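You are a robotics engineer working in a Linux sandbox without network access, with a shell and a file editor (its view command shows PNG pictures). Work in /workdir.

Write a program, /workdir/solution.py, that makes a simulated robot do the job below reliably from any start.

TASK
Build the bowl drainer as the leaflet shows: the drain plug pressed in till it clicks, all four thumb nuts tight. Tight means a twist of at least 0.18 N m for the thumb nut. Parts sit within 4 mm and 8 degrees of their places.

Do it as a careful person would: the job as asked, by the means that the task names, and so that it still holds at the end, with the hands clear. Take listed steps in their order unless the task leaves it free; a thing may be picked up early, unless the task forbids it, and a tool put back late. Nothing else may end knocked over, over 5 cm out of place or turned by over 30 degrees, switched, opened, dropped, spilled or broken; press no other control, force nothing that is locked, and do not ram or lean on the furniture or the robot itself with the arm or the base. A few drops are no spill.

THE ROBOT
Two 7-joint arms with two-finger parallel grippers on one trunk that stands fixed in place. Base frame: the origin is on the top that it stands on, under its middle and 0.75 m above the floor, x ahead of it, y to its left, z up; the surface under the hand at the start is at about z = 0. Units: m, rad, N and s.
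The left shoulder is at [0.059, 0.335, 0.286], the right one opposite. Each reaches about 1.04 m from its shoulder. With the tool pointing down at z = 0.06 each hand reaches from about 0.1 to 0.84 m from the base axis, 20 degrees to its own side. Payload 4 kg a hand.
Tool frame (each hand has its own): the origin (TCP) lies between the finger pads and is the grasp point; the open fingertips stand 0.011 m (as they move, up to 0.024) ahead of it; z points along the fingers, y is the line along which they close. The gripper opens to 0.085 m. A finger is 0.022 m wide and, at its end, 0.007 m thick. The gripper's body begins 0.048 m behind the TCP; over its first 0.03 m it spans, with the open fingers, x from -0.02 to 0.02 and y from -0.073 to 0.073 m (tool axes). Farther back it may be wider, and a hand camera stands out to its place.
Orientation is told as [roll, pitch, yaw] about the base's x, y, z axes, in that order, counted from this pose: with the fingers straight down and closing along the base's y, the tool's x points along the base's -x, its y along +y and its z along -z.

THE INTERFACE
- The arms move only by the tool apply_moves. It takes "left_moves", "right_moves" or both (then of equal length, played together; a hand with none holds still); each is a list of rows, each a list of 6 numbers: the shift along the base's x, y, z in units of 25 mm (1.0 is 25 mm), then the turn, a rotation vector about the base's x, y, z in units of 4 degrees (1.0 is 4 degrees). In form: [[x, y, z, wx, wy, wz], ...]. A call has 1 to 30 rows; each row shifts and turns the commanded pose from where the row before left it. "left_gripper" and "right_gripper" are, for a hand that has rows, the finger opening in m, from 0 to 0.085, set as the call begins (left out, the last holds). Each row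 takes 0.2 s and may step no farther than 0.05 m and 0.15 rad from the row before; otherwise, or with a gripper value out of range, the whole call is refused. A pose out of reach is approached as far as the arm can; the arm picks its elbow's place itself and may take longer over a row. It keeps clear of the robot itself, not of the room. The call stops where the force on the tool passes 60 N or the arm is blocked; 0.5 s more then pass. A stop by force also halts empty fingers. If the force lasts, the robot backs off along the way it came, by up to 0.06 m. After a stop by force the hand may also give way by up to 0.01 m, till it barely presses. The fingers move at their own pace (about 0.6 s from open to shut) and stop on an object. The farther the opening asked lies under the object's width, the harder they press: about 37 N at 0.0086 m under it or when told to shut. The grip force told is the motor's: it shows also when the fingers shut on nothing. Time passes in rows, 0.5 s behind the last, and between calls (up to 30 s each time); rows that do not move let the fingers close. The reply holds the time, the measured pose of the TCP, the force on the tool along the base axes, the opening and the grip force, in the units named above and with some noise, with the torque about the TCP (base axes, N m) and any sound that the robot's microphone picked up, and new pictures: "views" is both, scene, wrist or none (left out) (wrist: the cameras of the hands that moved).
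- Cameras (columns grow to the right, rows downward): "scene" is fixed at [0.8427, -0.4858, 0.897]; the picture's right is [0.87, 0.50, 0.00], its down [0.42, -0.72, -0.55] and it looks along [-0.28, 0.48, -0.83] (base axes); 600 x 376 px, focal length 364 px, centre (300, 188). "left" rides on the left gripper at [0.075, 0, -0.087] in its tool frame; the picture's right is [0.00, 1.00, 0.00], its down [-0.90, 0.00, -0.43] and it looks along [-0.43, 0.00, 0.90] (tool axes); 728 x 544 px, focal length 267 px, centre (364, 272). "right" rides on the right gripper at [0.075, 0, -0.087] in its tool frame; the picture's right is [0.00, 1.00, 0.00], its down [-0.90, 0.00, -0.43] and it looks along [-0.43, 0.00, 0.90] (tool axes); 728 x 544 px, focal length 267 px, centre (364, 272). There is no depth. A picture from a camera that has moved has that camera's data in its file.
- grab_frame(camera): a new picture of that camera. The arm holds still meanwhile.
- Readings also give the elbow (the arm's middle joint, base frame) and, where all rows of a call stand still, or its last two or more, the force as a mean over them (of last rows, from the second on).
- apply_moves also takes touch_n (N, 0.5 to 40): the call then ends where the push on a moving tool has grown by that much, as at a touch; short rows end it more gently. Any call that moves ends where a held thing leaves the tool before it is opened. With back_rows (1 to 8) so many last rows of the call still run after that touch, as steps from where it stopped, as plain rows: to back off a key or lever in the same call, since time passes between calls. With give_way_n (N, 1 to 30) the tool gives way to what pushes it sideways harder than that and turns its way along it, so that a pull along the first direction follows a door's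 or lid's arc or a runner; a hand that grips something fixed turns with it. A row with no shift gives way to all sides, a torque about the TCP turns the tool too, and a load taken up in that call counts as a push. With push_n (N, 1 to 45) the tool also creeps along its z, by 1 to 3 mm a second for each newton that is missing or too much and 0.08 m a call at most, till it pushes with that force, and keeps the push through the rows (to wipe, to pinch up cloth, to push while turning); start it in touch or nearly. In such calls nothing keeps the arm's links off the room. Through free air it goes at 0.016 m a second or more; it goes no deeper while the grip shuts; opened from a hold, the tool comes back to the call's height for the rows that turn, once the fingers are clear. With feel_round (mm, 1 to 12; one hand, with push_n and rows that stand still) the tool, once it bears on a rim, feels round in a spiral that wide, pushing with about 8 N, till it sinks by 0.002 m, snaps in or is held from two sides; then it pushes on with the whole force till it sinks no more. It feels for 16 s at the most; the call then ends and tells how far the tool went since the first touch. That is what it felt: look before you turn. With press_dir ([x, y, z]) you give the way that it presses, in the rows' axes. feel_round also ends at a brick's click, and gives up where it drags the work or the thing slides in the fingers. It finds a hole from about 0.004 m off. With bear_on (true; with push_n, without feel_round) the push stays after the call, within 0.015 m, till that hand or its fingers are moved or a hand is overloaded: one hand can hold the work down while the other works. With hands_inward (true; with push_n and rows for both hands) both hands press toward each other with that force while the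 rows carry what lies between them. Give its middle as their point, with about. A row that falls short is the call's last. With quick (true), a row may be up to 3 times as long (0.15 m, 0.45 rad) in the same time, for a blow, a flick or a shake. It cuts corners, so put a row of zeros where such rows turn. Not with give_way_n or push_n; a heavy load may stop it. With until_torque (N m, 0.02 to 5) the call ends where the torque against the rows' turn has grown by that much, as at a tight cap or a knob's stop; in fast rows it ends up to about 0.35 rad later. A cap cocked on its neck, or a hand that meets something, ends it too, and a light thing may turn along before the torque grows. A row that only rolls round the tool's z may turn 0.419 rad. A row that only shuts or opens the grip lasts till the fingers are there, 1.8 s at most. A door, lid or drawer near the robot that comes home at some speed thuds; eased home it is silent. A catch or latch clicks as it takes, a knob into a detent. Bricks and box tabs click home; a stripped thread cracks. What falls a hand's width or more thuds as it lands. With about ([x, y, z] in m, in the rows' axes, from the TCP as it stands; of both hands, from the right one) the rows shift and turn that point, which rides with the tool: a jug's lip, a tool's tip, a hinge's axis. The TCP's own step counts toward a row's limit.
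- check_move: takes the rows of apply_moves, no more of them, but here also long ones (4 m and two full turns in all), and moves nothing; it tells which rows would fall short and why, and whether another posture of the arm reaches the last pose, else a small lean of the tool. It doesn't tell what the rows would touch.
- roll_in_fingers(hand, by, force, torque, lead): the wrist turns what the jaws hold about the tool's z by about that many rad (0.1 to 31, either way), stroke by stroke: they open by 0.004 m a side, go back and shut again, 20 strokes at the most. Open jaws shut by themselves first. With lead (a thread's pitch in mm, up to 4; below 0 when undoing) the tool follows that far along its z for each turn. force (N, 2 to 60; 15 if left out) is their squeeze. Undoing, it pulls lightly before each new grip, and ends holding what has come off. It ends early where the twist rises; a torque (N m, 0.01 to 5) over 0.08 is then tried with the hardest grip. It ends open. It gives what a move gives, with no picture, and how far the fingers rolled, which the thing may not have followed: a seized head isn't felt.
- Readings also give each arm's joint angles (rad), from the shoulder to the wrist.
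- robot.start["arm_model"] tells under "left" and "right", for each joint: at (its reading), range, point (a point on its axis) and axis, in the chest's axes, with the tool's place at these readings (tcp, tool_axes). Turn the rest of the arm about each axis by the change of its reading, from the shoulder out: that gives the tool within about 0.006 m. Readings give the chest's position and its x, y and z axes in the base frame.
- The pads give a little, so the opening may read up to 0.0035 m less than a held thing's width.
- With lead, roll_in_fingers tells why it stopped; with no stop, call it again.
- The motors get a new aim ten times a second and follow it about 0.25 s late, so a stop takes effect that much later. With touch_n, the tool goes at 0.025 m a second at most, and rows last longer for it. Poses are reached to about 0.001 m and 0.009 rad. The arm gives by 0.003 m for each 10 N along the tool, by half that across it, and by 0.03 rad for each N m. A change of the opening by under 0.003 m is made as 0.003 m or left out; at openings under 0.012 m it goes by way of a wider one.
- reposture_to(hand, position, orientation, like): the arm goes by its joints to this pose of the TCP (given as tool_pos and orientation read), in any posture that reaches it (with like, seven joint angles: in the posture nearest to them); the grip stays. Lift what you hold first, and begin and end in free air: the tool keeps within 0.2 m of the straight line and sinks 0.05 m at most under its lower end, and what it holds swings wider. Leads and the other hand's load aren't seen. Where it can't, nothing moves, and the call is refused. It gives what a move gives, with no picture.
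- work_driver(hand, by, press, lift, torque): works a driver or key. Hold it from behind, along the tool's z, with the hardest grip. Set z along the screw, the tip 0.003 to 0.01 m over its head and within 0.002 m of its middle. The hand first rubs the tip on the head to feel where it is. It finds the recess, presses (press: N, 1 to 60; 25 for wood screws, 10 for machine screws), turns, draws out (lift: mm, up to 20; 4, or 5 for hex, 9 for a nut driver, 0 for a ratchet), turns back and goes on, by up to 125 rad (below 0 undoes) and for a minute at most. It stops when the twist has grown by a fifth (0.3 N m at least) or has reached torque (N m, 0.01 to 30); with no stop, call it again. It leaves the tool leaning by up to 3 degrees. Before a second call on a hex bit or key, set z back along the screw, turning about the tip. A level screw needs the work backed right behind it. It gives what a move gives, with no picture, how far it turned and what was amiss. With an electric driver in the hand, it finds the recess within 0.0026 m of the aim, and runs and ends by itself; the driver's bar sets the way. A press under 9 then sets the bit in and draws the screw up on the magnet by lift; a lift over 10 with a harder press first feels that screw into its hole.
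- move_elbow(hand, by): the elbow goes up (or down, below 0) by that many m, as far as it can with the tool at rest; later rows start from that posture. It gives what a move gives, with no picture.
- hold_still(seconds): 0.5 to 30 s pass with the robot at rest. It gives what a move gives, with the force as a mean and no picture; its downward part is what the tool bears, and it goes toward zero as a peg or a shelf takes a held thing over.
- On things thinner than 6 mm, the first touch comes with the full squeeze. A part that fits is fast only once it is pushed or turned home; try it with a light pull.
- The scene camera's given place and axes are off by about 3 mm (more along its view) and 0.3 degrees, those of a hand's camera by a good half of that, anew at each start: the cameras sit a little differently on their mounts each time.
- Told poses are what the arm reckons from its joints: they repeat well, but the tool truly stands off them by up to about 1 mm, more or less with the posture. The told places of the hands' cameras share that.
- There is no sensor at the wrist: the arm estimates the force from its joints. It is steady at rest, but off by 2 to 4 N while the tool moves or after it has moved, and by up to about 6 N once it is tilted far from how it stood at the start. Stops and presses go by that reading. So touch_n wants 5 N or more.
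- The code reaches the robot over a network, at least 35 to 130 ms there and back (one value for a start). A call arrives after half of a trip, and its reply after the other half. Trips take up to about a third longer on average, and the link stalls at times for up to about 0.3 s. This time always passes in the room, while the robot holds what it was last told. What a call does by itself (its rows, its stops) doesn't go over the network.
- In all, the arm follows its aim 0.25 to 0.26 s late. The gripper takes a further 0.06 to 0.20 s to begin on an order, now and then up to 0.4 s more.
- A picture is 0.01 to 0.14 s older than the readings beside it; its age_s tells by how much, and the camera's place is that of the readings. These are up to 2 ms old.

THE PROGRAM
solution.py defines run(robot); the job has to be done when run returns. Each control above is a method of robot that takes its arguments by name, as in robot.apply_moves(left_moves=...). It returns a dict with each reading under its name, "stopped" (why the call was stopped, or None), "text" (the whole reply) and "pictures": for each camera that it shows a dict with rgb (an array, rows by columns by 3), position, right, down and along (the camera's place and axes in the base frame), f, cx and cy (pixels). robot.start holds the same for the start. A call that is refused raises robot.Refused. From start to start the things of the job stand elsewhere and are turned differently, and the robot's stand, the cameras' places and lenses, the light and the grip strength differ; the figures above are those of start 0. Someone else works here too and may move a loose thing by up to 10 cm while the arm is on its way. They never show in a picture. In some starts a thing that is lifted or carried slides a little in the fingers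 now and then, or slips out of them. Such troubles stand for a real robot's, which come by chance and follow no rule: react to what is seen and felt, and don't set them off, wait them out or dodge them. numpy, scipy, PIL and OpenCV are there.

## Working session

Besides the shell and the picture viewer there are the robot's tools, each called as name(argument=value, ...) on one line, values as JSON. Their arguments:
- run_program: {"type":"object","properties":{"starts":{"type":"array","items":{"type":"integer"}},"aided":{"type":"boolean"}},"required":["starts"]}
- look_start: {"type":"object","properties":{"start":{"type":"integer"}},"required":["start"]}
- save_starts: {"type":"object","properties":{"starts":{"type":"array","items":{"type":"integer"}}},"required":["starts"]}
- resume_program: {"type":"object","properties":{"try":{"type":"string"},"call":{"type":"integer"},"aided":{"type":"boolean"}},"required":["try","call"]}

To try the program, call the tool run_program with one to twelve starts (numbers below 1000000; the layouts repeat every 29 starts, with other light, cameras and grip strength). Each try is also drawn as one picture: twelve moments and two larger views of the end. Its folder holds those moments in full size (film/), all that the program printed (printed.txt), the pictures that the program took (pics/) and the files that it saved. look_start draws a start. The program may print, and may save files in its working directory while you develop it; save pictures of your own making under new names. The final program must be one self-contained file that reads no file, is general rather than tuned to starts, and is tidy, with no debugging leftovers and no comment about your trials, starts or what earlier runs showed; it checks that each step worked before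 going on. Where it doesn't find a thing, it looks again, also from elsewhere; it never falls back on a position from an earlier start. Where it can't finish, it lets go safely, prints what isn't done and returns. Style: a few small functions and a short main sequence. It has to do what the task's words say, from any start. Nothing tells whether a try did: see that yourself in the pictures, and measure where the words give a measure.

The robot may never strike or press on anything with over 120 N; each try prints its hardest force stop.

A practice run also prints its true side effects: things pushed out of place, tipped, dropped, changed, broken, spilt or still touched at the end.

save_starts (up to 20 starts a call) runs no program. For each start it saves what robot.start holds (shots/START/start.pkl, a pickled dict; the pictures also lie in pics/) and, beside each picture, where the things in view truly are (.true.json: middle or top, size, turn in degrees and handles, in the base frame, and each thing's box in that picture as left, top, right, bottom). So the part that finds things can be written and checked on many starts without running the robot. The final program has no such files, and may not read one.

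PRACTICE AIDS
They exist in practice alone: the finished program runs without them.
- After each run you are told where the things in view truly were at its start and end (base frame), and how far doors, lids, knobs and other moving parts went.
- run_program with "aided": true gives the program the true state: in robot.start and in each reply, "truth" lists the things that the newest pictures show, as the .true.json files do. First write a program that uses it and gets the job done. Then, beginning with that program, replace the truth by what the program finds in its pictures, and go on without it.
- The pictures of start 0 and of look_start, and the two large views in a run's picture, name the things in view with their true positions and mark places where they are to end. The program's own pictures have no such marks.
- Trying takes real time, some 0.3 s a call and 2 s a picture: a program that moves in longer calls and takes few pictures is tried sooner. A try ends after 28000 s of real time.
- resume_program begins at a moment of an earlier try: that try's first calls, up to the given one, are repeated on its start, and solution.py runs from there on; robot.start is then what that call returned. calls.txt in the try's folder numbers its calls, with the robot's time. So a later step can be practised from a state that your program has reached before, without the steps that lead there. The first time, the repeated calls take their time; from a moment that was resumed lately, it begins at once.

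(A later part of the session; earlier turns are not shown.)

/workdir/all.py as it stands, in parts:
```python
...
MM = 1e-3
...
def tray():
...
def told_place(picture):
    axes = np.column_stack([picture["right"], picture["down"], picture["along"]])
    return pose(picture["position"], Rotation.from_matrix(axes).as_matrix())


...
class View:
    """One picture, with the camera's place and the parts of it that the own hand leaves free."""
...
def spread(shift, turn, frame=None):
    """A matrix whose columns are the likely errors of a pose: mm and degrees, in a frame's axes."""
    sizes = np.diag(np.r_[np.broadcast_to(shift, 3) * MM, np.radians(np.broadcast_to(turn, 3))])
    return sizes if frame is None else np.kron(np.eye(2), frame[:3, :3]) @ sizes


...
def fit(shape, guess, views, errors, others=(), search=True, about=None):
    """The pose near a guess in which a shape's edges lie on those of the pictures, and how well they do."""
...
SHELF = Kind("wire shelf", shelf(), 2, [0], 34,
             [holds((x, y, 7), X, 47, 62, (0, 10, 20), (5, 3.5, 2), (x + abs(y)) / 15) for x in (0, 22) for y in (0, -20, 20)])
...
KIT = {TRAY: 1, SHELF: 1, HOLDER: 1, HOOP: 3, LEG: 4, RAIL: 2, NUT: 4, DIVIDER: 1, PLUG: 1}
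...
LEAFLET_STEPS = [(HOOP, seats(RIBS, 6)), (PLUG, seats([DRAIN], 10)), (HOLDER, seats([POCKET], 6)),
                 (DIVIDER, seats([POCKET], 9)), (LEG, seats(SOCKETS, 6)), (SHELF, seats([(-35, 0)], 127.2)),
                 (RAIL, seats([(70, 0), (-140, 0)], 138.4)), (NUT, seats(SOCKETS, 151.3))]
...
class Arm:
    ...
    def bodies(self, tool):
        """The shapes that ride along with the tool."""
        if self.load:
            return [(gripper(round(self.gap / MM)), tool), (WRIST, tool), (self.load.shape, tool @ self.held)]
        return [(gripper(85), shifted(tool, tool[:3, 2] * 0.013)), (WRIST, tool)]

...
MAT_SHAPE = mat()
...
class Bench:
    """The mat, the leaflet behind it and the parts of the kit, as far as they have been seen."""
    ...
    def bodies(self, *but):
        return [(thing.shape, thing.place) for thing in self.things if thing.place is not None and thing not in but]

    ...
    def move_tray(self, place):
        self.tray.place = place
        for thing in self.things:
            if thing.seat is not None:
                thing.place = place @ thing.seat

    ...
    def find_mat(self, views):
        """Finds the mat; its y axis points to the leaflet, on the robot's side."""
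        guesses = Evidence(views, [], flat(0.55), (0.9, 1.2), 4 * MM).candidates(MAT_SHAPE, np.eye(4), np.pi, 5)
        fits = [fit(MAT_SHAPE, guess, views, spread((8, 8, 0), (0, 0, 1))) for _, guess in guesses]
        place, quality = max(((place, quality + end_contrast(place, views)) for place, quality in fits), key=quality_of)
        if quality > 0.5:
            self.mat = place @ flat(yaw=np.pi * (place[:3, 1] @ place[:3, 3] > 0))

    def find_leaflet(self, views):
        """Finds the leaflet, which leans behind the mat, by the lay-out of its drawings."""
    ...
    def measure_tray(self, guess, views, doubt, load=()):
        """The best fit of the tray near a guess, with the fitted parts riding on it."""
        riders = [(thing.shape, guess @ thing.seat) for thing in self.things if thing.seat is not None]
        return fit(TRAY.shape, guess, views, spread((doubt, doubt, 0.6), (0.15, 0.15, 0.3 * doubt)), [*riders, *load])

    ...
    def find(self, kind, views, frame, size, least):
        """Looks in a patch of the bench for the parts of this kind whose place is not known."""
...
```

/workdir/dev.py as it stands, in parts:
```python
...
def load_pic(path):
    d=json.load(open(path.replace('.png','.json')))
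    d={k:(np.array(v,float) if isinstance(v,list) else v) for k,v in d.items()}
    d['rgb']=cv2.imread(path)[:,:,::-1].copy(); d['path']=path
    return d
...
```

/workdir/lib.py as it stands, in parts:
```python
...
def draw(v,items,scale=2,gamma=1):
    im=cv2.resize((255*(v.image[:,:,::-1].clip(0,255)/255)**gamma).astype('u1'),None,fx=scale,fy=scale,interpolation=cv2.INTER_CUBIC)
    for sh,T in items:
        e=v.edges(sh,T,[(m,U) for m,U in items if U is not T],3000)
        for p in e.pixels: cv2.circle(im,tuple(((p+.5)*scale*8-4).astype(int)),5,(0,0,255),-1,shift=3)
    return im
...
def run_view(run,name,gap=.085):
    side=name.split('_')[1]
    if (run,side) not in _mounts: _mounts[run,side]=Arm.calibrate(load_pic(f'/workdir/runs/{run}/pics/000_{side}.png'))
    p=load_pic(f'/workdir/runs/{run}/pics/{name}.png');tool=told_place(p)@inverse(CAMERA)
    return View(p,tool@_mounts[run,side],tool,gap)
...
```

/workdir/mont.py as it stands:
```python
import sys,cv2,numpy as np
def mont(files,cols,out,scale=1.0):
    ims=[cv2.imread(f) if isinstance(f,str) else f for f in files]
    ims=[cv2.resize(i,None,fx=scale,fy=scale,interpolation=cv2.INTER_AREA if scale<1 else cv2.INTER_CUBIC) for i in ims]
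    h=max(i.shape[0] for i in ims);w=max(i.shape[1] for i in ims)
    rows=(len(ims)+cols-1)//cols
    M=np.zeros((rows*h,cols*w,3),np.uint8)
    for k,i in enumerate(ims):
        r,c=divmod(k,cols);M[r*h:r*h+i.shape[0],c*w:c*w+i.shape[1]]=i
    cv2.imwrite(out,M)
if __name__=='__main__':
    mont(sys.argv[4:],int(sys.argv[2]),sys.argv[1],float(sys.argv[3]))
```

View /workdir/runs/015_start31351/pics/223_right.png

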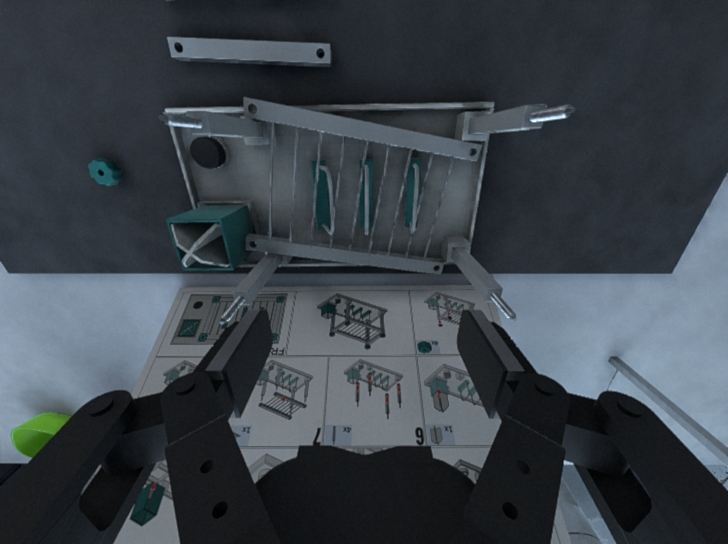

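```bash
cd /workdir; cat z_dev.py z_odd2.py build.sh final.sh t37.py ed.py runall.sh sum.sh; nproc
```

```text
# ---------------------------------------------------------------- development hooks
import time, pickle, os, traceback
LIMIT = 6600
REC = {"f": None, "t0": time.time(), "robot": None, "worker": None, "truth": {}}
np.set_printoptions(precision=1, suppress=True, linewidth=200)
def true_err(kind, place):
    c = [t for t in REC["truth"] if t["name"] == kind.name]
    if not c or place is None: return ""
    m = carry(place, kind.shape.middle); t = min(c, key=lambda t: np.linalg.norm(m - t["centre"]))
    return "err %s tilt %.0f/%s" % ((m - t["centre"]) / MM, np.degrees(angle(place[:3, 2], UP)), t["tilt"])
def delta(a, b, frame=np.eye(4)):
    return "d%s r%s" % ((a - b)[:3, 3] @ frame[:3, :3] / MM, np.degrees(rotvec(a[:3, :3] @ b[:3, :3].T) @ frame[:3, :3]))
def log(tag, *a):
    w = REC["worker"]
    if tag in ("relocate", "tray", "inspect"):
        thing, place, q = a
        print("  ", tag, thing.kind.name, "q%.2f" % q, delta(place, thing.place), true_err(thing.kind, place))
    elif tag == "load":
        arm, fits = a
        for place, q in fits:
            print("   load q%.2f" % q, delta(place, arm.tool @ arm.gripped, arm.tool), true_err(arm.load.kind, place))
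    elif tag in ("lowered", "felt", "pressed", "stroke", "short"):
        arm, home = a
        print("  ", tag, delta(arm.tool, home), "F", np.array(REC["r"][arm.side + "_force"]), "M", (np.array(REC["r"].get(arm.side + "_moment", [0] * 3)) * 1000).round(), "gap %.1f j7 %.2f" % (arm.gap / MM, arm.joints[6]))
    else:
        print("  ", tag, *a)
def joints_text(k, r):
    side = k.get("hand") or ("left" if "left_moves" in k else "right")
    w = REC["worker"]
    if getattr(w, "arms", None) is None or "chest axes" not in r: return ""
    arm = w.arms[side == "right"]; tool = pose(r[side + "_tool_pos"], Rotation.from_euler("xyz", r[side + "_orientation"]).as_matrix() @ DOWN)
    up, fore = arm.links(tool); way = unit(up + fore); e = np.array(r[side + "_elbow"]) - arm.shoulder; e -= way * (e @ way); u = up - way * (up @ way)
    return "@ p%s q%s sw%.0f lee%.0f" % (np.round(tool[:3, 3] / MM).astype(int).tolist(), np.round(r[side + "_joint angles"], 2).tolist(), np.degrees(np.arctan2(np.cross(u, e) @ way, u @ e)), min(arm.leeway(tool), 9) / MM)
class Spy:
    def __init__(s, robot):
        s.r = robot; s.start = robot.start; s.Refused = robot.Refused; s.n = 0; s.last = time.time(); s.sim = 0; s.real = 0; s.pics = 0
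        REC["truth"] = robot.start.get("truth", [])
    def __getattr__(s, name):
        def call(**k):
            t = time.time(); think = t - s.last
            if t - REC["t0"] > LIMIT: raise SystemError
            try: r = getattr(s.r, name)(**k)
            except s.Refused as e:
                print("REFUSED", name, {a: b for a, b in k.items() if "moves" not in a}, e); s.last = time.time()
                rows = k.get("left_moves") or k.get("right_moves")
                if not rows or "push_n" in k or np.abs(np.array(rows)[:, 3:]).max() < 2.2: raise
                print("rows", np.round(rows[:4], 4).tolist())
                r = s.r.apply_moves(quick=True, **k)
            REC["r"] = r; s.n += 1; s.last = time.time(); s.real += s.last - t; s.pics += len(r.get("pictures", {}))
            if r.get("pictures") and "truth" in r: REC["truth"] = r["truth"]
            known = ("time_s", "left_", "right_", "chest")
            extra = " | ".join(l for l in r["text"].split("\n") if l.strip() and not l.startswith(known) and ".png" not in l and "joints allow" not in l and not l.startswith("stopped in row"))
            print("#%d t%.1f [%.1f+%.1fs] %s" % (s.n, r.get("time_s", 0), think, s.last - t, name[:5]),
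                  {a: (len(b) if "moves" in a else round(b, 4) if isinstance(b, float) else b) for a, b in k.items() if a not in ("like", "orientation", "position", "press_dir")}, (r.get("stopped") or "").split("; the commanded")[0], extra[:600], joints_text(k, r))
            return r
        return call
_init = Worker.__init__
def _new_init(self, robot):
    REC["worker"] = self; _init(self, robot)
Worker.__init__ = _new_init
_survey = Worker.survey
def _new_survey(self):
    _survey(self)
    print("   leaflet", (inverse(self.bench.mat) @ self.bench.leaflet)[:2, 3] / MM, np.degrees(heading(inverse(self.bench.mat) @ self.bench.leaflet)).round(1))
    print("   mat", self.bench.mat[:3, 3] / MM, np.degrees(heading(self.bench.mat)).round(1))
    for t in self.bench.things:
        print("   found", t.kind.name, None if t.place is None else t.middle / MM, "" if t.place is None else true_err(t.kind, t.place))
    return True
Worker.survey = _new_survey
_fit_next = Worker.fit_next
def _new_fit_next(self, kind, seats):
    print("=====", kind.name, "real %.0f" % (time.time() - REC["t0"]), "call", self.robot.n)
    try: return _fit_next(self, kind, seats)
    except (Trouble, Stuck, self.robot.Refused): raise
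    except SystemError: raise
    except Exception:
        print(traceback.format_exc())
        if type(self.robot.r).__name__ == "Mock": raise
        raise Trouble("DEV: error")
Worker.fit_next = _new_fit_next
_run = run
def run(robot):
    REC["t0"] = time.time(); spy = Spy(robot)
    try: _run(spy)
    except SystemError: print('DEV: out of time')
    finally: print("END real %.0f in calls %.0f calls %d pics %d" % (time.time() - REC["t0"], spy.real, spy.n, spy.pics))


ONLY = [None]
_loose = Bench.loose
Bench.loose = lambda self, kind: [t for t in _loose(self, kind) if ONLY[0] in (None, t)]
def upset(w, kind, rest, nxt=None):
    w.search(kind)
    bench = w.bench; best = np.inf, None
    starts = [(t, t.place) for t in bench.loose(kind)]
    for spot, yaw in itertools.product(bench.free_spots(kind.shape)[:6], (0.3, 1.1, 2.0, 2.9, 3.6, 4.4, 5.2, 6.0)):
        place = flat(*spot[:2], 0, yaw) @ rest
        if best[0] > (5 if nxt is None else 8) and bench.clearance([(kind.shape, place)]) > 8 * MM:
            c, m = plan(bench, w.arms, starts, [(None, place)], kind.all_holds)
            if m and kind is RAIL and bench.clearance([(s, shifted(m.goal @ m.hold.tool, -UP * 0.012)) for s in (gripper(30), WRIST)], [m.thing]) < 0.004: continue
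            if m and nxt is not None: c += 0.7 * plan(bench, w.arms, [(m.thing, place)], [(None, flat(*sp[:2], 0, a) @ nxt) for sp in bench.free_spots(kind.shape)[:3] for a in np.arange(8) * 0.79], kind.all_holds)[0]
            best = min(best, (c, m), key=lambda o: o[0])
    move = best[1]
    print("===== upset", kind.name, round(rest[2, 2], 2), best[0], "real %.0f" % (time.time() - REC["t0"]), "call", w.robot.n)
    if move is None: raise Stuck("DEV no upset")
    ONLY[0] = move.thing
    w.take(move); w.set_down(move.arm, move.goal)
    move.thing.place = bench.grounded(kind.shape, kind.levelled(move.thing.place))
    return True
def recover(w, kind, seats, fit_it):
    print("===== recover", kind.name, "real %.0f" % (time.time() - REC["t0"]), "call", w.robot.n)
    w.search(kind)
    move = next_move(w.bench, w.arms, kind, w.bench.empty_seats(kind, seats))
    print("   hold", np.degrees(angle(move.hold.tool[:3, 2], -UP)).round(), move.hold.tool[:3, 3] / MM, move.hold.width, "from", np.degrees(angle(move.start[:3, 2], UP)).round(), "to", np.degrees(angle(move.goal[:3, 2], UP)).round())
    w.take(move)
    if move.seat is None:
        w.set_down(move.arm, move.goal)
        move.thing.place = w.bench.grounded(kind.shape, kind.levelled(move.thing.place))
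        return False
    if fit_it: w.mount(move)
    else: w.set_down(move.arm, move.start)
    return True
LIMIT = 2900
def drop(w, kind, seats, rows, tilt):
    print("===== drop", kind.name, rows, tilt, "real %.0f" % (time.time() - REC["t0"]), "call", w.robot.n)
    w.search(kind)
    move = next_move(w.bench, w.arms, kind, w.bench.empty_seats(kind, seats)); ONLY[0] = move.thing
    w.take(move); arm = move.arm
    if tilt:
        options = [flat(*spot[:2], 0.04, yaw) @ pose(rotation=rot(Y * tilt)) @ inverse(arm.held) for spot in w.bench.free_spots(HOLDER.shape)[:3] for yaw in np.arange(12) * np.pi / 6]
        w.travel(arm, min(options, key=arm.strain)); path = []
    else:
        goal = move.goal @ inverse(arm.held); goal = arm.within_reach(at_height(goal, max(goal[2, 3], w.bench.clear_height(arm, goal))))
        way = w.way_over(arm, goal)
        path = between(arm.tool, way[0], 0.02) + [tool for a, b in zip(way, way[1:]) for tool in between(a, b, 0.047)]
        arm.follow(path[:rows])
    thing, arm.load = arm.load, None
    arm.follow(path[rows:rows + 2], gap=arm.grip + 0.02, rest=2)
    thing.lose(arm.tool[:3, 3])
    if tilt: w.withdraw(arm)
    return True
def _run(robot):
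    w = Worker(robot); w.persist(3, w.survey); places = dict(LEAFLET_STEPS)
    first = abs(abs(heading(w.bench.mat)) - np.pi / 2) < 0.3
    tests = [(HOOP, (0, 0.6), 1), (HOOP, (5, 0), 1), (HOOP, (7, 0), 1), (PLUG, (7, 0), 1), (HOLDER, (6, 0), 1), (DIVIDER, (5, 0), 1), (LEG, (7, 0), 1), (LEG, (10, 0), 1)] if first else [
             (NUT, [2, 3], 0), (HOOP, (0, -0.6), 1), (NUT, (6, 0), 0), (NUT, (5, 0), 0), (PLUG, [1, 2], 1), (NUT, (0, 1.0), 0), (HOOP, (9, 0), 1), (DIVIDER, (8, 0), 0), (HOLDER, [1, 2], 1)]
    for kind, how, fit_it in tests:
        ONLY[0] = None
        try:
            if type(how) is tuple: w.persist(3, drop, w, kind, places[kind], *how)
            else:
                for k in how: w.persist(3, upset, w, kind, kind.rests[k], kind.rests[how[-1]] if k != how[-1] else None)
                ONLY[0].lose(ONLY[0].middle)
            w.persist(7, recover, w, kind, places[kind], fit_it)
            print("DEV DONE", kind.name)
        except Stuck as e: print("DEV STUCK", kind.name, e)
        except SystemError: raise
        except Exception: print(traceback.format_exc())
    w.persist(3, w.park)

_search = Worker.search
def search(w, kind):
    n = w.robot.n; la = w.look_at
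    def look(*a):
        if w.robot.n > n + 24: raise Stuck('DEV long search')
        return la(*a)
    w.look_at = look
    try: _search(w, kind)
    except Stuck:
        for t in w.bench.missing(kind): w.bench.things.remove(t)
        raise
    finally: del w.look_at
Worker.search = search
cd /workdir; cat src/[a-z]_*.py z_dev.py $1 > solution.py; python3 -c "import solution"
cd /workdir; cat src/[a-z]_*.py | grep -vE '^\s*log\(' > ${1:-solution.py}; python3 -m py_compile ${1:-solution.py} && (python3 -m pyflakes ${1:-solution.py} 2>/dev/null; grep -n "log(" ${1:-solution.py} | grep -v np.log; wc -l ${1:-solution.py})
from lib import *
run='013_start27'
cp=call_pics(run)
b=Bench()
b.mat=flat(.5165,-.0558,0,np.radians(135.2)); b.leaflet=b.mat@flat(.0899,.1883,0,np.radians(-3))
def put(kind,x,y,yaw,rest=0):
    t=b.missing(kind)[0]; t.place=flat(x*MM,y*MM,0,np.radians(yaw))@kind.rests[rest]; return t
put(TRAY,473.8,-98.7,135.2);put(HOLDER,208,197.5,45)
for x,y in ((225.1,84.1),(260.3,48.7),(296.2,13.8)): put(HOOP,x,y,135)
ims=[]
for c in (295,297,299):
    v=run_view(run,cp[c])
    t=b.missing(DIVIDER)[0]
    best=max((b.measure(t,flat(.311,.063,0,y)@DIVIDER.rests[1],[v]) for y in np.arange(12)*np.pi/6),key=quality_of)
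    print(best[1],[(th.kind.name,round(distance(DIVIDER.shape,best[0],th.shape,th.place)/MM,1)) for th in b.things if th.place is not None])
    ims.append(zoom(v,[(DIVIDER.shape,best[0])]+b.bodies(),[.3,.063,.03],r=130,scale=2))
mont(ims,3,'v/a.png')
for t in b.loose(HOOP)[:2]: b.things.remove(t)
v=run_view(run,cp[295]); spot=np.array([.336,.08,0])
b.find_near(DIVIDER,[v],spot,.55); print(b.missing(DIVIDER)); b.recheck(v,spot); b.find_near(DIVIDER,[v],spot,.55); print(b.missing(DIVIDER),[t.middle for t in b.loose(HOOP)])
def sub(path, old, new, count=1):
    s = open(path).read()
    assert s.count(old) >= 1, (path, old)
    open(path, 'w').write(s.replace(old, new, count))
def cut(path, a, b, new):
    s = open(path).read(); i = s.index(a); j = s.index(b, i) if b else len(s)
    open(path, 'w').write(s[:i] + new + s[j:])
W='src/j_work.py'; H='src/h_world.py'; K='src/f_kinds.py'; A='src/g_arm.py'; P='src/i_plan.py'; Z='z_dev.py'; M='mock.py'; V='src/d_view.py'; F='src/e_find.py'; C='src/c_parts.py'
# usage: runall.sh tag starts...
tag=$1; shift
printf '%s\n' "$@" | xargs -P ${J:-2} -I{} sh -c "python3 mock.py {} > v/${tag}{}.txt 2>&1"
grep -hE "plan|Once more|Stopped|HIT|RESULT|END|short|Error|Trace|found.*None|\*\*" "$@" | cut -c1-250
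2
```

```bash
cd /workdir; cat mock.py; cat dev.py
```

```text
from lib import *
import lib,copy,time
exec(compile(open('/workdir/z_dev.py').read(),'/workdir/z_dev.py','exec'),lib.__dict__)
if os.environ.get('X'): exec(compile(open(os.environ['X']).read(),os.environ['X'],'exec'),lib.__dict__)
KINDS={k.name:k for k in KIT}
def S(): return Shape()
def look_solids(kind):
    sol=[(p,c,col) for p,c,col in kind.shape.solids]
    x=S()
    def hole(d,z0,z1,a=0,b=0): x.solid(ring(d,z0-.05,a,b)+ring(d,z1+.05,a,b),HOLE)
    if kind is TRAY:
        for s in SOCKETS: x.solid(block(13.2,13.2,29,30.05,*s),HOLE)
        hole(20,17,18,*DRAIN)
    if kind is SHELF:
        for a in(105,-105):
            for b in(64,-64): hole(7,0,11.3,a,b)
    if kind is RAIL:
        for b in(64,-64): hole(7.4,0,12.9,0,b)
    if kind is NUT:
        hole(6.4,0,16);sol=sol[1:]
        for k in range(8): x.solid([tuple(carry(flat(yaw=k*np.pi/4),(a,b,z))) for a,b in((0,0),(10.55,-4.37),(12.6,-.85),(12.6,.85),(10.55,4.37)) for z in(3.8,16)],TEAL)
    if kind is HOLDER:
        sol=[];x.solid(block(51,51,0,3),TEAL)
        x.solid(block(46,46,3,3.2),6)
        for s in(-1,1): x.solid(block(45.8,.2,3,69.3,0,s*22.8),6).solid(block(.2,45.8,3,69.3,s*22.8),6)
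        for s in(-1,1): x.solid(block(51.6,2.9,0,69.5,0,s*24.35),TEAL).solid(block(2.9,51.6,0,69.5,s*24.35),TEAL)
    return sol+x.solids
SHEET=[(a,b,8) for a,b,_ in S().solid(block(420,300,-3,0,0,155),0).solids]+[S().solid(block(w,h,0,.2,a,b),0).solids[0][:2]+(7,) for a,b,w,h in DRAWINGS]
LOOK={k:look_solids(k) for k in KIT}
COL={6:(8,55,55),LIGHT:(190,190,188),TEAL:(20,125,125),DARK:(38,38,42),HOLE:(25,25,28),STEEL:(150,150,160),9:(58,58,66),7:(130,135,140),8:(195,205,225)}
def render(frame,pic,bodies,rng):
    H,W=pic['rgb'].shape[:2];f=pic['f'];c=np.array([pic['cx'],pic['cy']])-.5
    zb=np.full((H,W),9,'f4');im=np.full((H,W,3),110,'f4');back=inverse(frame);sun=unit(np.array([.3,.5,.8]))
    for solids,T in bodies:
        M=back@T
        for planes,corners,col in solids:
            P=carry(M,corners)
            if P[:,2].max()<.01: continue
            if P[:,2].min()<.01: u0,v0,u1,v1=0,0,W,H
            else:
                q=P[:,:2]/P[:,2:]*f+c;u0,v0=np.maximum(np.floor(q.min(0)).astype(int),0);u1,v1=np.minimum(np.ceil(q.max(0)).astype(int)+1,(W,H))
            if u1<=u0 or v1<=v0: continue
            n=(planes[:,:3]@M[:3,:3].T).astype('f4');d=(planes[:,3]-n@M[:3,3]).astype('f4')
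            x=((np.arange(u0,u1)-c[0])/f).astype('f4')[None];y=((np.arange(v0,v1)-c[1])/f).astype('f4')[:,None]
            near=np.zeros((v1-v0,u1-u0),'f4');far=near+9;idx=np.zeros(near.shape,'u1')
            for k in range(len(n)):
                r=n[k,0]*x+(n[k,1]*y+n[k,2]);t=-d[k]/np.where(r==0,1e-9,r)
                m=(r<0)&(t>near);near[m]=t[m];idx[m]=k;far=np.where(r>0,np.minimum(far,t),far)
            hit=(near<far)&(near>0.005)&(near<zb[v0:v1,u0:u1]);zb[v0:v1,u0:u1][hit]=near[hit]
            nw=planes[:,:3]@T[:3,:3].T;sh=.62+.25*nw@sun+.15*nw[:,2]
            im[v0:v1,u0:u1][hit]=(sh[:,None]*np.array(COL[col]))[idx[hit]]
    return np.clip(cv2.GaussianBlur(im,(0,0),.7)+rng.normal(size=(H,W,1))*1.5,0,255).astype('u1')
def true_bench(st,rng):
    B=Bench();tr=truth(st);t=[t for t in tr if t['name']=='drip tray'][0]
    B.mat=flat(*t['centre'][:2],0,np.radians(t['yaw']))@flat(0,-.06)
    B.leaflet=pickle.load(open('/workdir/leaflets.pkl','rb'))[st%29]
    for t in tr:
        k=KINDS[t['name']];th=B.missing(k)[0];yaw=np.radians(t['yaw'])
        rest=k.rests[0] if t['tilt']<25 else min(k.rests,key=lambda r:abs(np.degrees(np.arccos(r[2,2]))-t['tilt']))
        if k is LEG: yaw+=np.pi
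        if k is PLUG: yaw+=np.pi/2*(1 if st%2 else -1)
        if k is NUT and 25<t['tilt']<60:
            x,y,_=carry(inverse(B.mat),t['centre']);yaw=heading(B.mat)+(np.pi/2*np.sign(y) if abs(abs(y)-.16)<abs(abs(x)-.44) else np.pi*(x<0))
            rest=pose(rotation=rot(Y*np.radians(t['tilt'])));rest=shifted(rest,-carry(rest,k.shape.middle))@flat(yaw=rng.uniform(0,1))
        T=B.grounded(k.shape,flat(*t['centre'][:2],0,yaw)@rest)
        th.place=B.settled(k.shape,T) if 3<t['tilt']<25 else T
    for k in KIT:
        for th in B.missing(k):
            while 1:
                T=B.mat@flat(rng.uniform(.1,.42),rng.uniform(-.14,.1),0,rng.uniform(0,6))@k.rests[0]
                if B.clearance([(k.shape,T)])>.012: th.place=T;break
    return B
class Refused(Exception): pass
class Mock:
    mock=1;Refused=Refused
    def __init__(s,st,trouble=''):
        s.rng=np.random.default_rng(st);s.B=true_bench(st,s.rng);s.S=start(st);s.t=0;s.hits=[];s.trouble=trouble;s.done=set()
        class R: start=s.S
        s.A={d:Arm(R,d) for d in('left','right')}
        for a in s.A.values(): a.gap=a.ask=OPEN;a.q=a.joints[6];a.mount=CAMERA;a.ledge=carry(s.B.leaflet,LEAFLET_TOP);a.fine=a.posture(a.tool)[2]
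        s.start=s.reply(['left','right','scene']);s.start['arm_model']=s.S['arm_model']
    def place(s,th):
        for a in s.A.values():
            if a.load is th: return a.tool@a.held
        return th.place
    def reply(s,cams=(),stopped=None,text=''):
        r=dict(stopped=stopped,text=text,time_s=s.t,pictures={});r['chest position']=s.S['chest position']
        for d,a in s.A.items():
            r[d+'_tool_pos']=a.tool[:3,3].round(4).tolist();r[d+'_orientation']=Rotation.from_matrix(a.tool[:3,:3]@DOWN).as_euler('xyz').round(3).tolist()
            r[d+'_force']=[0,0,0];r[d+'_finger_gap']=a.gap;r[d+'_joint angles']=[0]*5+[1,a.q];r[d+'_elbow']=a.shoulder+a.links(a.tool)[0]
        for d in cams:
            p=dict(s.S['pictures'][d]);F=told_place(p) if d=='scene' else s.A[d].tool@CAMERA
            bodies=[(LOOK[t.kind],s.place(t)) for t in s.B.things]+[([(a,b,9) for a,b,_ in MAT_SHAPE.solids],s.B.mat),
                ([(a,b,8) for a,b,_ in S().solid(block(1600,1000,-30,0,0,295),0).solids],s.B.mat),(SHEET,s.B.leaflet@pose(rotation=rot(X*np.pi/3)))]
            bodies+=[(gripper(round(a.gap/MM)).solids,a.tool) for a in s.A.values()]
            p.update(rgb=render(F,p,bodies,s.rng),position=F[:3,3],right=F[:3,0],down=F[:3,1],along=F[:3,2]);r['pictures'][d]=p
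            if os.environ.get('PICS'): cv2.imwrite('v/m%03d.png'%getattr(s,'np',0),p['rgb'][:,:,::-1]);s.np=getattr(s,'np',0)+1
        r['truth']=[dict(name=t.kind.name,centre=carry(s.place(t),t.shape.middle),tilt=round(np.degrees(angle(s.place(t)[:3,2],UP)))) for t in s.B.things]
        return r
    def column(s,th,T):
        for kind,seats in LEAFLET_STEPS:
            for seat in seats if kind is th.kind else []:
                for tw in kind.twins:
                    G=s.B.tray.place@seat@tw;d=(T-G)[:3,3]
                    if np.hypot(*d[:2])<1.6*MM and (twist(T,G)<.06 or kind in(NUT,PLUG) and T[2,2]>.995): return G,seat@tw
        return None,None
    def blocked(s,a,tool):
        hand=[(gripper(round(a.gap/MM)),tool),(WRIST,tool)]
        if s.B.headroom(hand)<-.5*MM and min(carry(tool,hand[0][0].corners)[:,2]-s.B.floor(carry(tool,hand[0][0].corners)))<-.5*MM: return 'hand-ground'
        if a.leeway(tool)<.07: return 'upper arm'
        if min(distance(sh,T,LEAFLET,s.B.leaflet) for sh,T in hand)<-.008: return 'leaflet'
        for th in s.B.things:
            if th.place is not None:
                for sh,T in hand:
                    if np.linalg.norm(carry(T,sh.middle)-th.middle)<sh.radius+th.shape.radius and distance(sh,T,th.shape,th.place)<-1.5*MM: return 'hand-'+th.kind.name
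        if a.load:
            T=tool@a.held;G,_=s.column(a.load,T)
            if G is not None: return 'seat' if T[2,3]<G[2,3]+(5*MM if a.load.kind is NUT else 0) else None
            if s.B.grounded(a.load.shape,T)[2,3]>T[2,3]+.5*MM: return 'load-ground'
            if s.B.clearance([(a.load.shape,T)])<-.5*MM: return 'load-thing'
    def grip(s,a,ask):
        a.ask=ask
        if a.load:
            if ask>a.gap:
                th=a.load;T=a.tool@a.held;a.load=None;G,seat=s.column(th,T);a.gap=ask
                if G is not None and T[2,3]-G[2,3]<th.kind.entry: th.place,th.seat=G,seat
                else:
                    th.place=s.B.settled(th.shape,T,s.B.bodies(th))
                    if T[2,3]-th.place[2,3]>4*MM: s.hits.append('dropped %s %.0f'%(th.kind.name,(T[2,3]-th.place[2,3])/MM))
            return
        if ask<a.gap:
            for th in s.B.things[1:]:
                if th.place is None: continue
                P=carry(inverse(a.tool)@th.place,np.vstack([th.shape.points,th.shape.corners]));tip=finger_tip(ask+9*MM)
                P=P[(np.abs(P[:,0])<.011)&(P[:,2]<tip)&(P[:,2]>tip-.037)&(np.abs(P[:,1])<a.gap/2+.002)]
                if len(P) and np.ptp(P[:,1])>ask:
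                    a.load=th;a.held=shifted(inverse(a.tool)@th.place,-Y*(P[:,1].max()+P[:,1].min())/2);a.gap=np.ptp(P[:,1])-.2*MM;th.place=th.seat=None;return
        a.gap=ask
    def disturb(s,a,speed):
        if 'move' in s.trouble and not a.load and speed>.01:
            for th in s.B.things:
                if th.kind not in s.done and th.seat is None and th.place is not None and np.linalg.norm(th.middle-a.tool[:3,3])<.12 and s.rng.random()<.3:
                    for _ in range(20):
                        T=shifted(th.place,rot(UP*s.rng.uniform(0,7))@X*s.rng.uniform(.03,.1))
                        if th.kind is not TRAY: T=s.B.settled(th.shape,T)
                        if s.B.clearance([(th.shape,T)],[th])>.004 and s.B.on_table(T[:3,3]):
                            print('** moved',th.kind.name,(T-th.place)[:3,3]/MM);s.B.move_tray(T) if th.kind is TRAY else setattr(th,'place',T);s.done.add(th.kind);break
        if a.load and speed>.012 and a.load not in s.done and s.rng.random()<.03:
            th=a.load
            if 'drop' in s.trouble and s.rng.random()<.5:
                s.done.add(th)
                for k in range(100):
                    T=s.B.grounded(th.shape,flat(*(a.tool[:2,3]+s.rng.normal(size=2)*(.02+.002*k)),0,s.rng.uniform(0,7))@th.kind.rests[s.rng.integers(len(th.kind.rests))])
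                    T=s.B.settled(th.shape,T)
                    if s.B.clearance([(th.shape,T)])>.002 and s.B.on_table(T[:3,3]): break
                print('** dropped',th.kind.name,T[:3,3]/MM,T[2,2]);th.place=T;a.load=None;a.gap=a.ask;return 'the held thing left the tool'
            if 'slide' in s.trouble:
                s.done.add(th);a.held=shifted(turned(a.held,Y*s.rng.normal()*.08,np.array([0,0,.018])),a.tool[2,:3]*[1,0,1]*-.003);print('** slid',th.kind.name)
    def apply_moves(s,left_moves=None,right_moves=None,left_gripper=None,right_gripper=None,views=None,touch_n=None,push_n=None,press_dir=None,feel_round=None,**k):
        d='left' if left_moves else 'right';a=s.A[d];rows=np.array(left_moves or right_moves);g=left_gripper if d=='left' else right_gripper
        if not 1<=len(rows)<=30 or np.linalg.norm(rows[:,:3],axis=1).max()*.025>.05 or (np.linalg.norm(rows[:,3:],axis=1)*np.radians(4)>np.where((np.abs(rows[:,:3]).max(1)<1e-6)&(np.linalg.norm(np.cross(rows[:,3:],a.tool[:3,2]),axis=1)<1.5),.419,.15)).any(): raise Refused('row too long')
        if g is not None: s.grip(a,g);s.t+=.5
        stopped=None;text='';s.t+=.6
        if not push_n and np.abs(rows).max()>0 and getattr(a,'pushed',0) and rows[:,2].sum()>0:
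            rows=rows.copy();left=a.pushed*.6*MM/.025;a.pushed=0
            for row in rows: t=min(left,max(row[2],0));row[2]-=t;left-=t
        if push_n:
            a.pushed=push_n
            rows=np.tile([0,0,-.04,0,0,0],(60,1));s.t-=10;touch_n=1
        for row in rows:
            goal=pose(a.tool[:3,3]+row[:3]*.025,rot(np.radians(row[3:]*4))@a.tool[:3,:3]);step=apart(goal,a.tool)
            s.t+=max(.2,step/.025 if touch_n else 0)
            dist,bend,roll=a.posture(goal);q=a.fine+(roll-a.fine+np.pi)%(2*np.pi)-np.pi
            if a.wrist_strain(goal)>4.5: s.hits.append('wrist %.0f'%a.wrist_strain(goal))
            if apart(a.within_reach(goal),goal)>.02: s.hits.append('inner')
            if dist>.732 or bend>2.03 or abs(q)>3.5: text='row fell short %.2f %.2f %.2f'%(dist,bend,q);s.hits.append(text);break
            for tool in between(a.tool,goal,MM if touch_n and goal[2,3]<a.tool[2,3] and s.blocked(a,goal) else .02) if step>1e-5 or twist(goal,a.tool)>1e-4 else []:
                why=s.blocked(a,tool)
                if why and not(tool[2,3]>a.tool[2,3]+.5*apart(tool,a.tool) and s.blocked(a,a.tool)):
                    if not(why=='seat' and a.load.kind is NUT) and not (why=='hand-drain plug' and a.gap<.001) and (why not in('seat','load-ground') or not touch_n): s.hits.append(why+('(touch)' if touch_n else ''));print('** HIT',why)
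                    if touch_n: stopped='touch';break
                a.tool=tool
            a.fine=q;a.q=float(np.clip(q,-3.05,3.05))
            stopped=stopped or s.disturb(a,step)
            if stopped: break
        if push_n: stopped=None;text='heard: snap' if push_n>30 and (not a.load or s.rng.random()<.5) else ''
        return s.reply([d] if views else [],stopped,text)
    def reposture_to(s,hand,position,orientation,like):
        a=s.A[hand];a.tool=pose(position,Rotation.from_euler('xyz',orientation).as_matrix()@DOWN);a.q=a.fine=a.posture(a.tool)[2];s.t+=4;return s.reply()
    def roll_in_fingers(s,hand,by,**k):
        a=s.A[hand];s.t+=150;a.tool=shifted(a.tool,-UP*5*MM);a.gap=.038
        return s.reply(stopped='the twist at the wrist rose to the torque asked for')
    def hold_still(s,seconds): s.t+=seconds;return s.reply()
if __name__=='__main__':
    for st in map(int,sys.argv[1:]):
        m=Mock(st,os.environ.get('T',''));t=time.time();lib.run(m)
        print('RESULT',st,'sim %.0f real %.0f'%(m.t,time.time()-t),'unseated',[t.kind.name for t in m.B.things[1:] if t.seat is None],'hits',collections.Counter(m.hits),flush=True)
import json,glob,cv2,numpy as np,pickle
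def load_pic(path):
    d=json.load(open(path.replace('.png','.json')))
    d={k:(np.array(v,float) if isinstance(v,list) else v) for k,v in d.items()}
    d['rgb']=cv2.imread(path)[:,:,::-1].copy(); d['path']=path
    return d
def rectify(p,z,x0,x1,y0,y1,res,T=np.eye(4),grid=0.01):
    xs=np.arange(x0,x1,res);ys=np.arange(y1,y0,-res)
    X,Y=np.meshgrid(xs,ys);P=np.stack([X,Y,np.full_like(X,z)],-1)@T[:3,:3].T+T[:3,3]-p['position']
    d=P@p['along'];u=P@p['right']/d*p['f']+p['cx']-.5;v=P@p['down']/d*p['f']+p['cy']-.5
    im=cv2.remap(p['rgb'][:,:,::-1].copy(),u.astype('f4'),v.astype('f4'),cv2.INTER_CUBIC)
    if grid:
        for x in np.arange(np.ceil(x0/grid),x1/grid)*grid:
            c=int(round((x-x0)/res));im[:8,c:c+1]=(0,0,255);cv2.putText(im,'%d'%round(x*1000),(c-8,20),0,0.33,(0,255,255))
        for y in np.arange(np.ceil(y0/grid),y1/grid)*grid:
            c=int(round((y1-y)/res));im[c:c+1,:8]=(0,0,255);cv2.putText(im,'%d'%round(y*1000),(10,c+4),0,0.33,(0,255,255))
    return im
def truth(st):
    T={}
    for c in ['scene','left','right']:
        for t in json.load(open(f'/workdir/shots/{st}/pics/000_{c}.true.json'))['things']:
            T[(t['name'],tuple(t['centre']))]=t
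    return list(T.values())
def start(st): return pickle.load(open(f'/workdir/shots/{st}/start.pkl','rb'))
```

```bash
cd /workdir; cat > t38.py <<'E'
from lib import *
import time
run='015_start31351'
sc=load_pic(f'/workdir/runs/{run}/pics/000_scene.png')
far=[View(sc,told_place(sc))]+[run_view(run,'000_'+s) for s in('left','right')]
near=[run_view(run,n) for n in '011_right 016_right 019_right 022_right 024_right 033_left 036_left 039_left'.split()]
b=Bench();b.find_mat(far);b.find_leaflet(far)
b.mat=fit(MAT_SHAPE,b.mat,near,spread((3,3,0),(0,0,.4)))[0];b.find_leaflet(far+near)
for least,kind in itertools.product((.63,.5),KIT): b.find(kind,far+near,b.mat,(1.1,.56),least)
for t in b.things: print(t.kind.name,None if t.place is None else (t.middle/MM).round())
for kind,seats in LEAFLET_STEPS[:5]:
    for t,s in zip([t for t in b.things if t.kind is kind],seats): t.seat=s
b.move_tray(b.tray.place)
v=run_view(run,'223_right')
p,q=b.measure_tray(b.tray.place,[v],2);print(q,(p-b.tray.place)[:3,3]/MM);b.move_tray(p)
pickle.dump((b.mat,b.leaflet,[(t.place,t.seat) for t in b.things]),open('b31351.pkl','wb'))
cv2.imwrite('v/a.png',draw(v,[x for x in b.bodies() if x[0] is not SHELF.shape],2,.7)[:760,150:1250])
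E
time python3 t38.py | grep -v '^find'
```

```text
drip tray [461. -50.  21.]
wire shelf [ 428. -407.   13.]
spoon holder [694. 324.  38.]
wire hoop [417. 205.  40.]
wire hoop [416. 156.  40.]
wire hoop [416. 255.  40.]
rack leg [ 641. -177.   13.]
rack leg [ 571. -382.   12.]
rack leg [ 593. -177.   13.]
rack leg [ 621. -382.   12.]
side rail [642.  21.  12.]
side rail [594.  21.  11.]
thumb nut [489. 197.  14.]
thumb nut [570. 398.   7.]
thumb nut [510. 387.  13.]
thumb nut [681. 236.  13.]
cross divider [600. 271.  47.]
drain plug [599. 347.  16.]
0.5516640371675952 [ 4.29219538 -0.39284417 -0.0293856 ]
real	2m10.082s
user	2m2.787s
sys	0m4.557s
```

View /workdir/v/a.png

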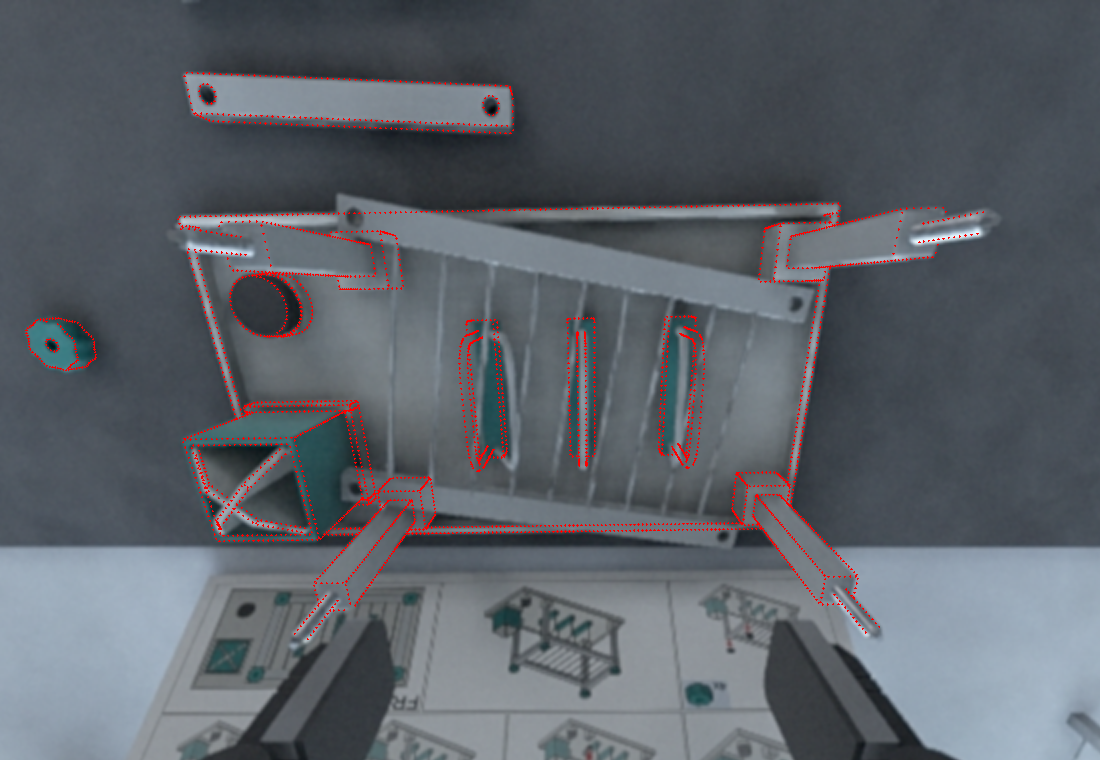

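```bash
cd /workdir; grep -H -B4 "slipped out" runs/0{09,10,11,12,14}*/printed.txt | cut -c1-330
```

```text
runs/009_start0/printed.txt-#87 t252.7 [0.5+2.6s] apply {'left_moves': 1, 'left_gripper': 0.04}   @ p[604, 117, 64] q[0.08, 0.99, 0.17, 1.42, -1.05, 1.16, -0.8] sw7 lee137
runs/009_start0/printed.txt-#88 t254.9 [0.0+2.6s] apply {'left_moves': 8, 'touch_n': 9}   @ p[604, 117, 34] q[0.08, 1.05, 0.16, 1.41, -1.07, 1.13, -0.76] sw7 lee136
runs/009_start0/printed.txt-#89 t256.1 [0.0+2.7s] apply {'left_moves': 1, 'left_gripper': 0.0162}   @ p[604, 117, 34] q[0.08, 1.05, 0.16, 1.41, -1.07, 1.13, -0.76] sw7 lee136
runs/009_start0/printed.txt-#90 t258.0 [0.1+3.7s] apply {'left_moves': 27} stopped in row 7 (left hand): the held thing left the tool  @ p[609, 102, 60] q[0.07, 1.03, 0.09, 1.34, -0.96, 1.16, -0.28] sw3 lee135
runs/009_start0/printed.txt:Once more, as the thumb nut slipped out of the fingers.
--
runs/011_start2083/printed.txt-   load q0.66 d[ 0.2 -0.3 -0.4] r[ 0.5 -0.3  0. ] 
runs/011_start2083/printed.txt-   load q0.70 d[-0.1 -0.4 -0.7] r[ 0.7 -0.6 -0.1] 
runs/011_start2083/printed.txt-   tray drip tray q0.75 d[ 1.   0.1 -0.4] r[-0.1 -0.  -0. ] 
runs/011_start2083/printed.txt-#93 t229.4 [0.2+4.5s] apply {'left_moves': 7, 'views': 'wrist', 'touch_n': 9} stopped in row 6 (left hand): the held thing left the tool  @ p[358, -36, 103] q[1.03, 0.73, 0.27, 1.52, -0.21, 1.1, 0.09] sw9 lee402
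runs/011_start2083/printed.txt:Once more, as the spoon holder slipped out of the fingers.
--
runs/011_start2083/printed.txt-#223 t525.1 [0.0+1.9s] apply {'right_moves': 4, 'touch_n': 9}   @ p[290, 224, 35] q[1.0, 1.0, -0.36, 1.22, 0.36, 0.99, -0.35] sw19 lee112
runs/011_start2083/printed.txt-#224 t526.1 [0.0+2.1s] apply {'right_moves': 1, 'right_gripper': 0.0162}   @ p[290, 224, 36] q[1.0, 1.0, -0.36, 1.22, 0.36, 0.99, -0.35] sw19 lee112
runs/011_start2083/printed.txt-#225 t527.2 [0.0+3.4s] move_ {'hand': 'right', 'by': 0.0166}   @ p[290, 224, 36] q[1.03, 0.99, -0.31, 1.22, 0.31, 0.98, -0.32] sw16 lee112
runs/011_start2083/printed.txt-#226 t530.5 [0.2+7.7s] apply {'right_moves': 24} stopped in row 13 (right hand): the held thing left the tool  @ p[578, -12, 84] q[0.43, 0.93, -0.26, 1.15, 0.22, 1.09, 0.01] sw13 lee117
runs/011_start2083/printed.txt:Once more, as the thumb nut slipped out of the fingers.
--
runs/012_start1475/printed.txt-#194 t456.9 [0.0+1.3s] apply {'right_moves': 2, 'touch_n': 9}   @ p[562, -2, 33] q[0.55, 0.99, -0.32, 1.27, 0.64, 1.01, 1.21] sw17 lee126
runs/012_start1475/printed.txt-#195 t457.8 [0.0+2.7s] apply {'right_moves': 1, 'right_gripper': 0.0055}   @ p[562, -2, 33] q[0.55, 0.99, -0.32, 1.27, 0.64, 1.01, 1.21] sw17 lee126
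runs/012_start1475/printed.txt-#196 t458.8 [0.0+4.3s] move_ {'hand': 'right', 'by': 0.0156}   @ p[562, -2, 33] q[0.58, 0.98, -0.26, 1.27, 0.58, 0.99, 1.24] sw14 lee127
runs/012_start1475/printed.txt-#197 t460.3 [0.3+4.9s] apply {'right_moves': 30} stopped in row 4 (right hand): the held thing left the tool  @ p[562, -3, 96] q[0.57, 0.9, -0.29, 1.23, 0.55, 1.11, 1.3] sw15 lee136
runs/012_start1475/printed.txt:Once more, as the side rail slipped out of the fingers.
--
runs/012_start2918/printed.txt-#191 t462.4 [0.1+2.0s] apply {'right_moves': 1, 'right_gripper': 0.062}   @ p[456, -309, 58] q[-0.09, 0.69, -0.22, 1.82, 0.18, 0.83, -0.2] sw9 lee129
runs/012_start2918/printed.txt-#192 t464.4 [0.0+2.8s] apply {'right_moves': 7, 'touch_n': 9}   @ p[457, -310, 32] q[-0.1, 0.74, -0.21, 1.83, 0.19, 0.76, -0.19] sw9 lee128
runs/012_start2918/printed.txt-#193 t465.9 [0.0+3.6s] apply {'right_moves': 1, 'right_gripper': 0.038}   @ p[457, -310, 32] q[-0.1, 0.74, -0.21, 1.83, 0.19, 0.76, -0.19] sw9 lee128
runs/012_start2918/printed.txt-#194 t467.2 [0.1+2.9s] apply {'right_moves': 18} stopped in row 4 (right hand): the held thing left the tool  @ p[457, -310, 104] q[-0.12, 0.6, -0.24, 1.79, 0.15, 0.94, -0.16] sw9 lee131
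runs/012_start2918/printed.txt:Once more, as the wire shelf slipped out of the fingers.
--
runs/012_start2918/printed.txt-#228 t550.7 [0.0+8.5s] apply {'left_moves': 30, 'touch_n': 9}   @ p[596, 96, 53] q[0.4, 0.91, -0.02, 1.29, 0.02, 0.95, 1.18] sw-2 lee153
runs/012_start2918/printed.txt-#229 t552.3 [0.0+2.3s] apply {'left_moves': 5, 'touch_n': 9}   @ p[595, 96, 33] q[0.4, 0.93, -0.03, 1.3, 0.03, 0.91, 1.18] sw-3 lee150
runs/012_start2918/printed.txt-#230 t553.4 [0.0+3.1s] apply {'left_moves': 1, 'left_gripper': 0.0055}   @ p[595, 96, 33] q[0.4, 0.93, -0.03, 1.3, 0.02, 0.91, 1.18] sw-3 lee150
runs/012_start2918/printed.txt-#231 t555.1 [0.2+4.8s] apply {'left_moves': 29} stopped in row 5 (left hand): the held thing left the tool  @ p[595, 96, 116] q[0.4, 0.82, -0.02, 1.24, 0.01, 1.09, 1.19] sw-2 lee162
runs/012_start2918/printed.txt:Once more, as the side rail slipped out of the fingers.
--
runs/012_start2918/printed.txt-#241 t586.4 [0.4+1.9s] apply {'right_moves': 1, 'right_gripper': 0.024}   @ p[604, 108, 158] q[0.61, 1.18, -0.44, 0.36, 0.41, 1.63, 0.77] sw28 lee82
runs/012_start2918/printed.txt-#242 t592.0 [0.0+7.7s] apply {'right_moves': 25, 'touch_n': 9}   @ p[603, 108, 41] q[0.56, 1.25, -0.46, 0.62, 0.45, 1.33, 0.7] sw28 lee80
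runs/012_start2918/printed.txt-#243 t593.1 [0.0+2.9s] apply {'right_moves': 1, 'right_gripper': 0.0039}   @ p[603, 108, 41] q[0.56, 1.25, -0.46, 0.62, 0.45, 1.33, 0.71] sw28 lee80
runs/012_start2918/printed.txt-#244 t595.1 [0.3+5.0s] apply {'right_moves': 30} stopped in row 6 (right hand): the held thing left the tool  @ p[604, 92, 123] q[0.52, 1.12, -0.46, 0.64, 0.39, 1.41, 0.57] sw27 lee91
runs/012_start2918/printed.txt:Once more, as the side rail slipped out of the fingers.
--
runs/014_start9672/printed.txt-#49 t136.7 [0.1+1.5s] apply {'right_moves': 1, 'right_gripper': 0.03}   @ p[363, -55, 65] q[0.54, 0.61, -0.28, 1.95, 0.27, 0.61, -0.27] sw10 lee153
runs/014_start9672/printed.txt-#50 t138.9 [0.0+1.9s] apply {'right_moves': 8, 'touch_n': 9}   @ p[363, -55, 35] q[0.56, 0.68, -0.25, 1.97, 0.3, 0.53, -0.3] sw10 lee148
runs/014_start9672/printed.txt-#51 t140.1 [0.0+1.9s] apply {'right_moves': 1, 'right_gripper': 0.0049}   @ p[363, -55, 35] q[0.56, 0.68, -0.25, 1.97, 0.3, 0.53, -0.3] sw10 lee148
runs/014_start9672/printed.txt-#52 t145.1 [0.1+9.6s] apply {'right_moves': 20} stopped in row 20 (right hand): the held thing left the tool  @ p[601, -229, 70] q[0.0, 0.84, -0.32, 1.43, 0.3, 0.92, 0.38] sw15 lee137
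runs/014_start9672/printed.txt:Once more, as the wire hoop slipped out of the fingers.
--
runs/014_start9672/printed.txt-#123 t318.2 [0.1+1.2s] apply {'right_moves': 1, 'right_gripper': 0.03}   @ p[706, -149, 68] q[0.61, 1.0, 0.16, 1.23, 0.63, 0.85, -1.73] sw-6 lee110
runs/014_start9672/printed.txt-#124 t320.4 [0.0+1.8s] apply {'right_moves': 8, 'touch_n': 9}   @ p[707, -149, 34] q[0.61, 1.06, 0.17, 1.23, 0.63, 0.8, -1.76] sw-7 lee102
runs/014_start9672/printed.txt-#125 t322.2 [0.0+2.6s] apply {'right_moves': 1, 'right_gripper': 0.004}   @ p[707, -149, 34] q[0.6, 1.06, 0.15, 1.22, 0.64, 0.82, -1.76] sw-6 lee102
runs/014_start9672/printed.txt-#126 t324.1 [0.1+3.0s] apply {'right_moves': 15} stopped in row 6 (right hand): the held thing left the tool  @ p[635, -58, 110] q[0.44, 0.92, -0.15, 1.06, 0.3, 1.14, -1.44] sw8 lee120
runs/014_start9672/printed.txt:Once more, as the rack leg slipped out of the fingers.
```

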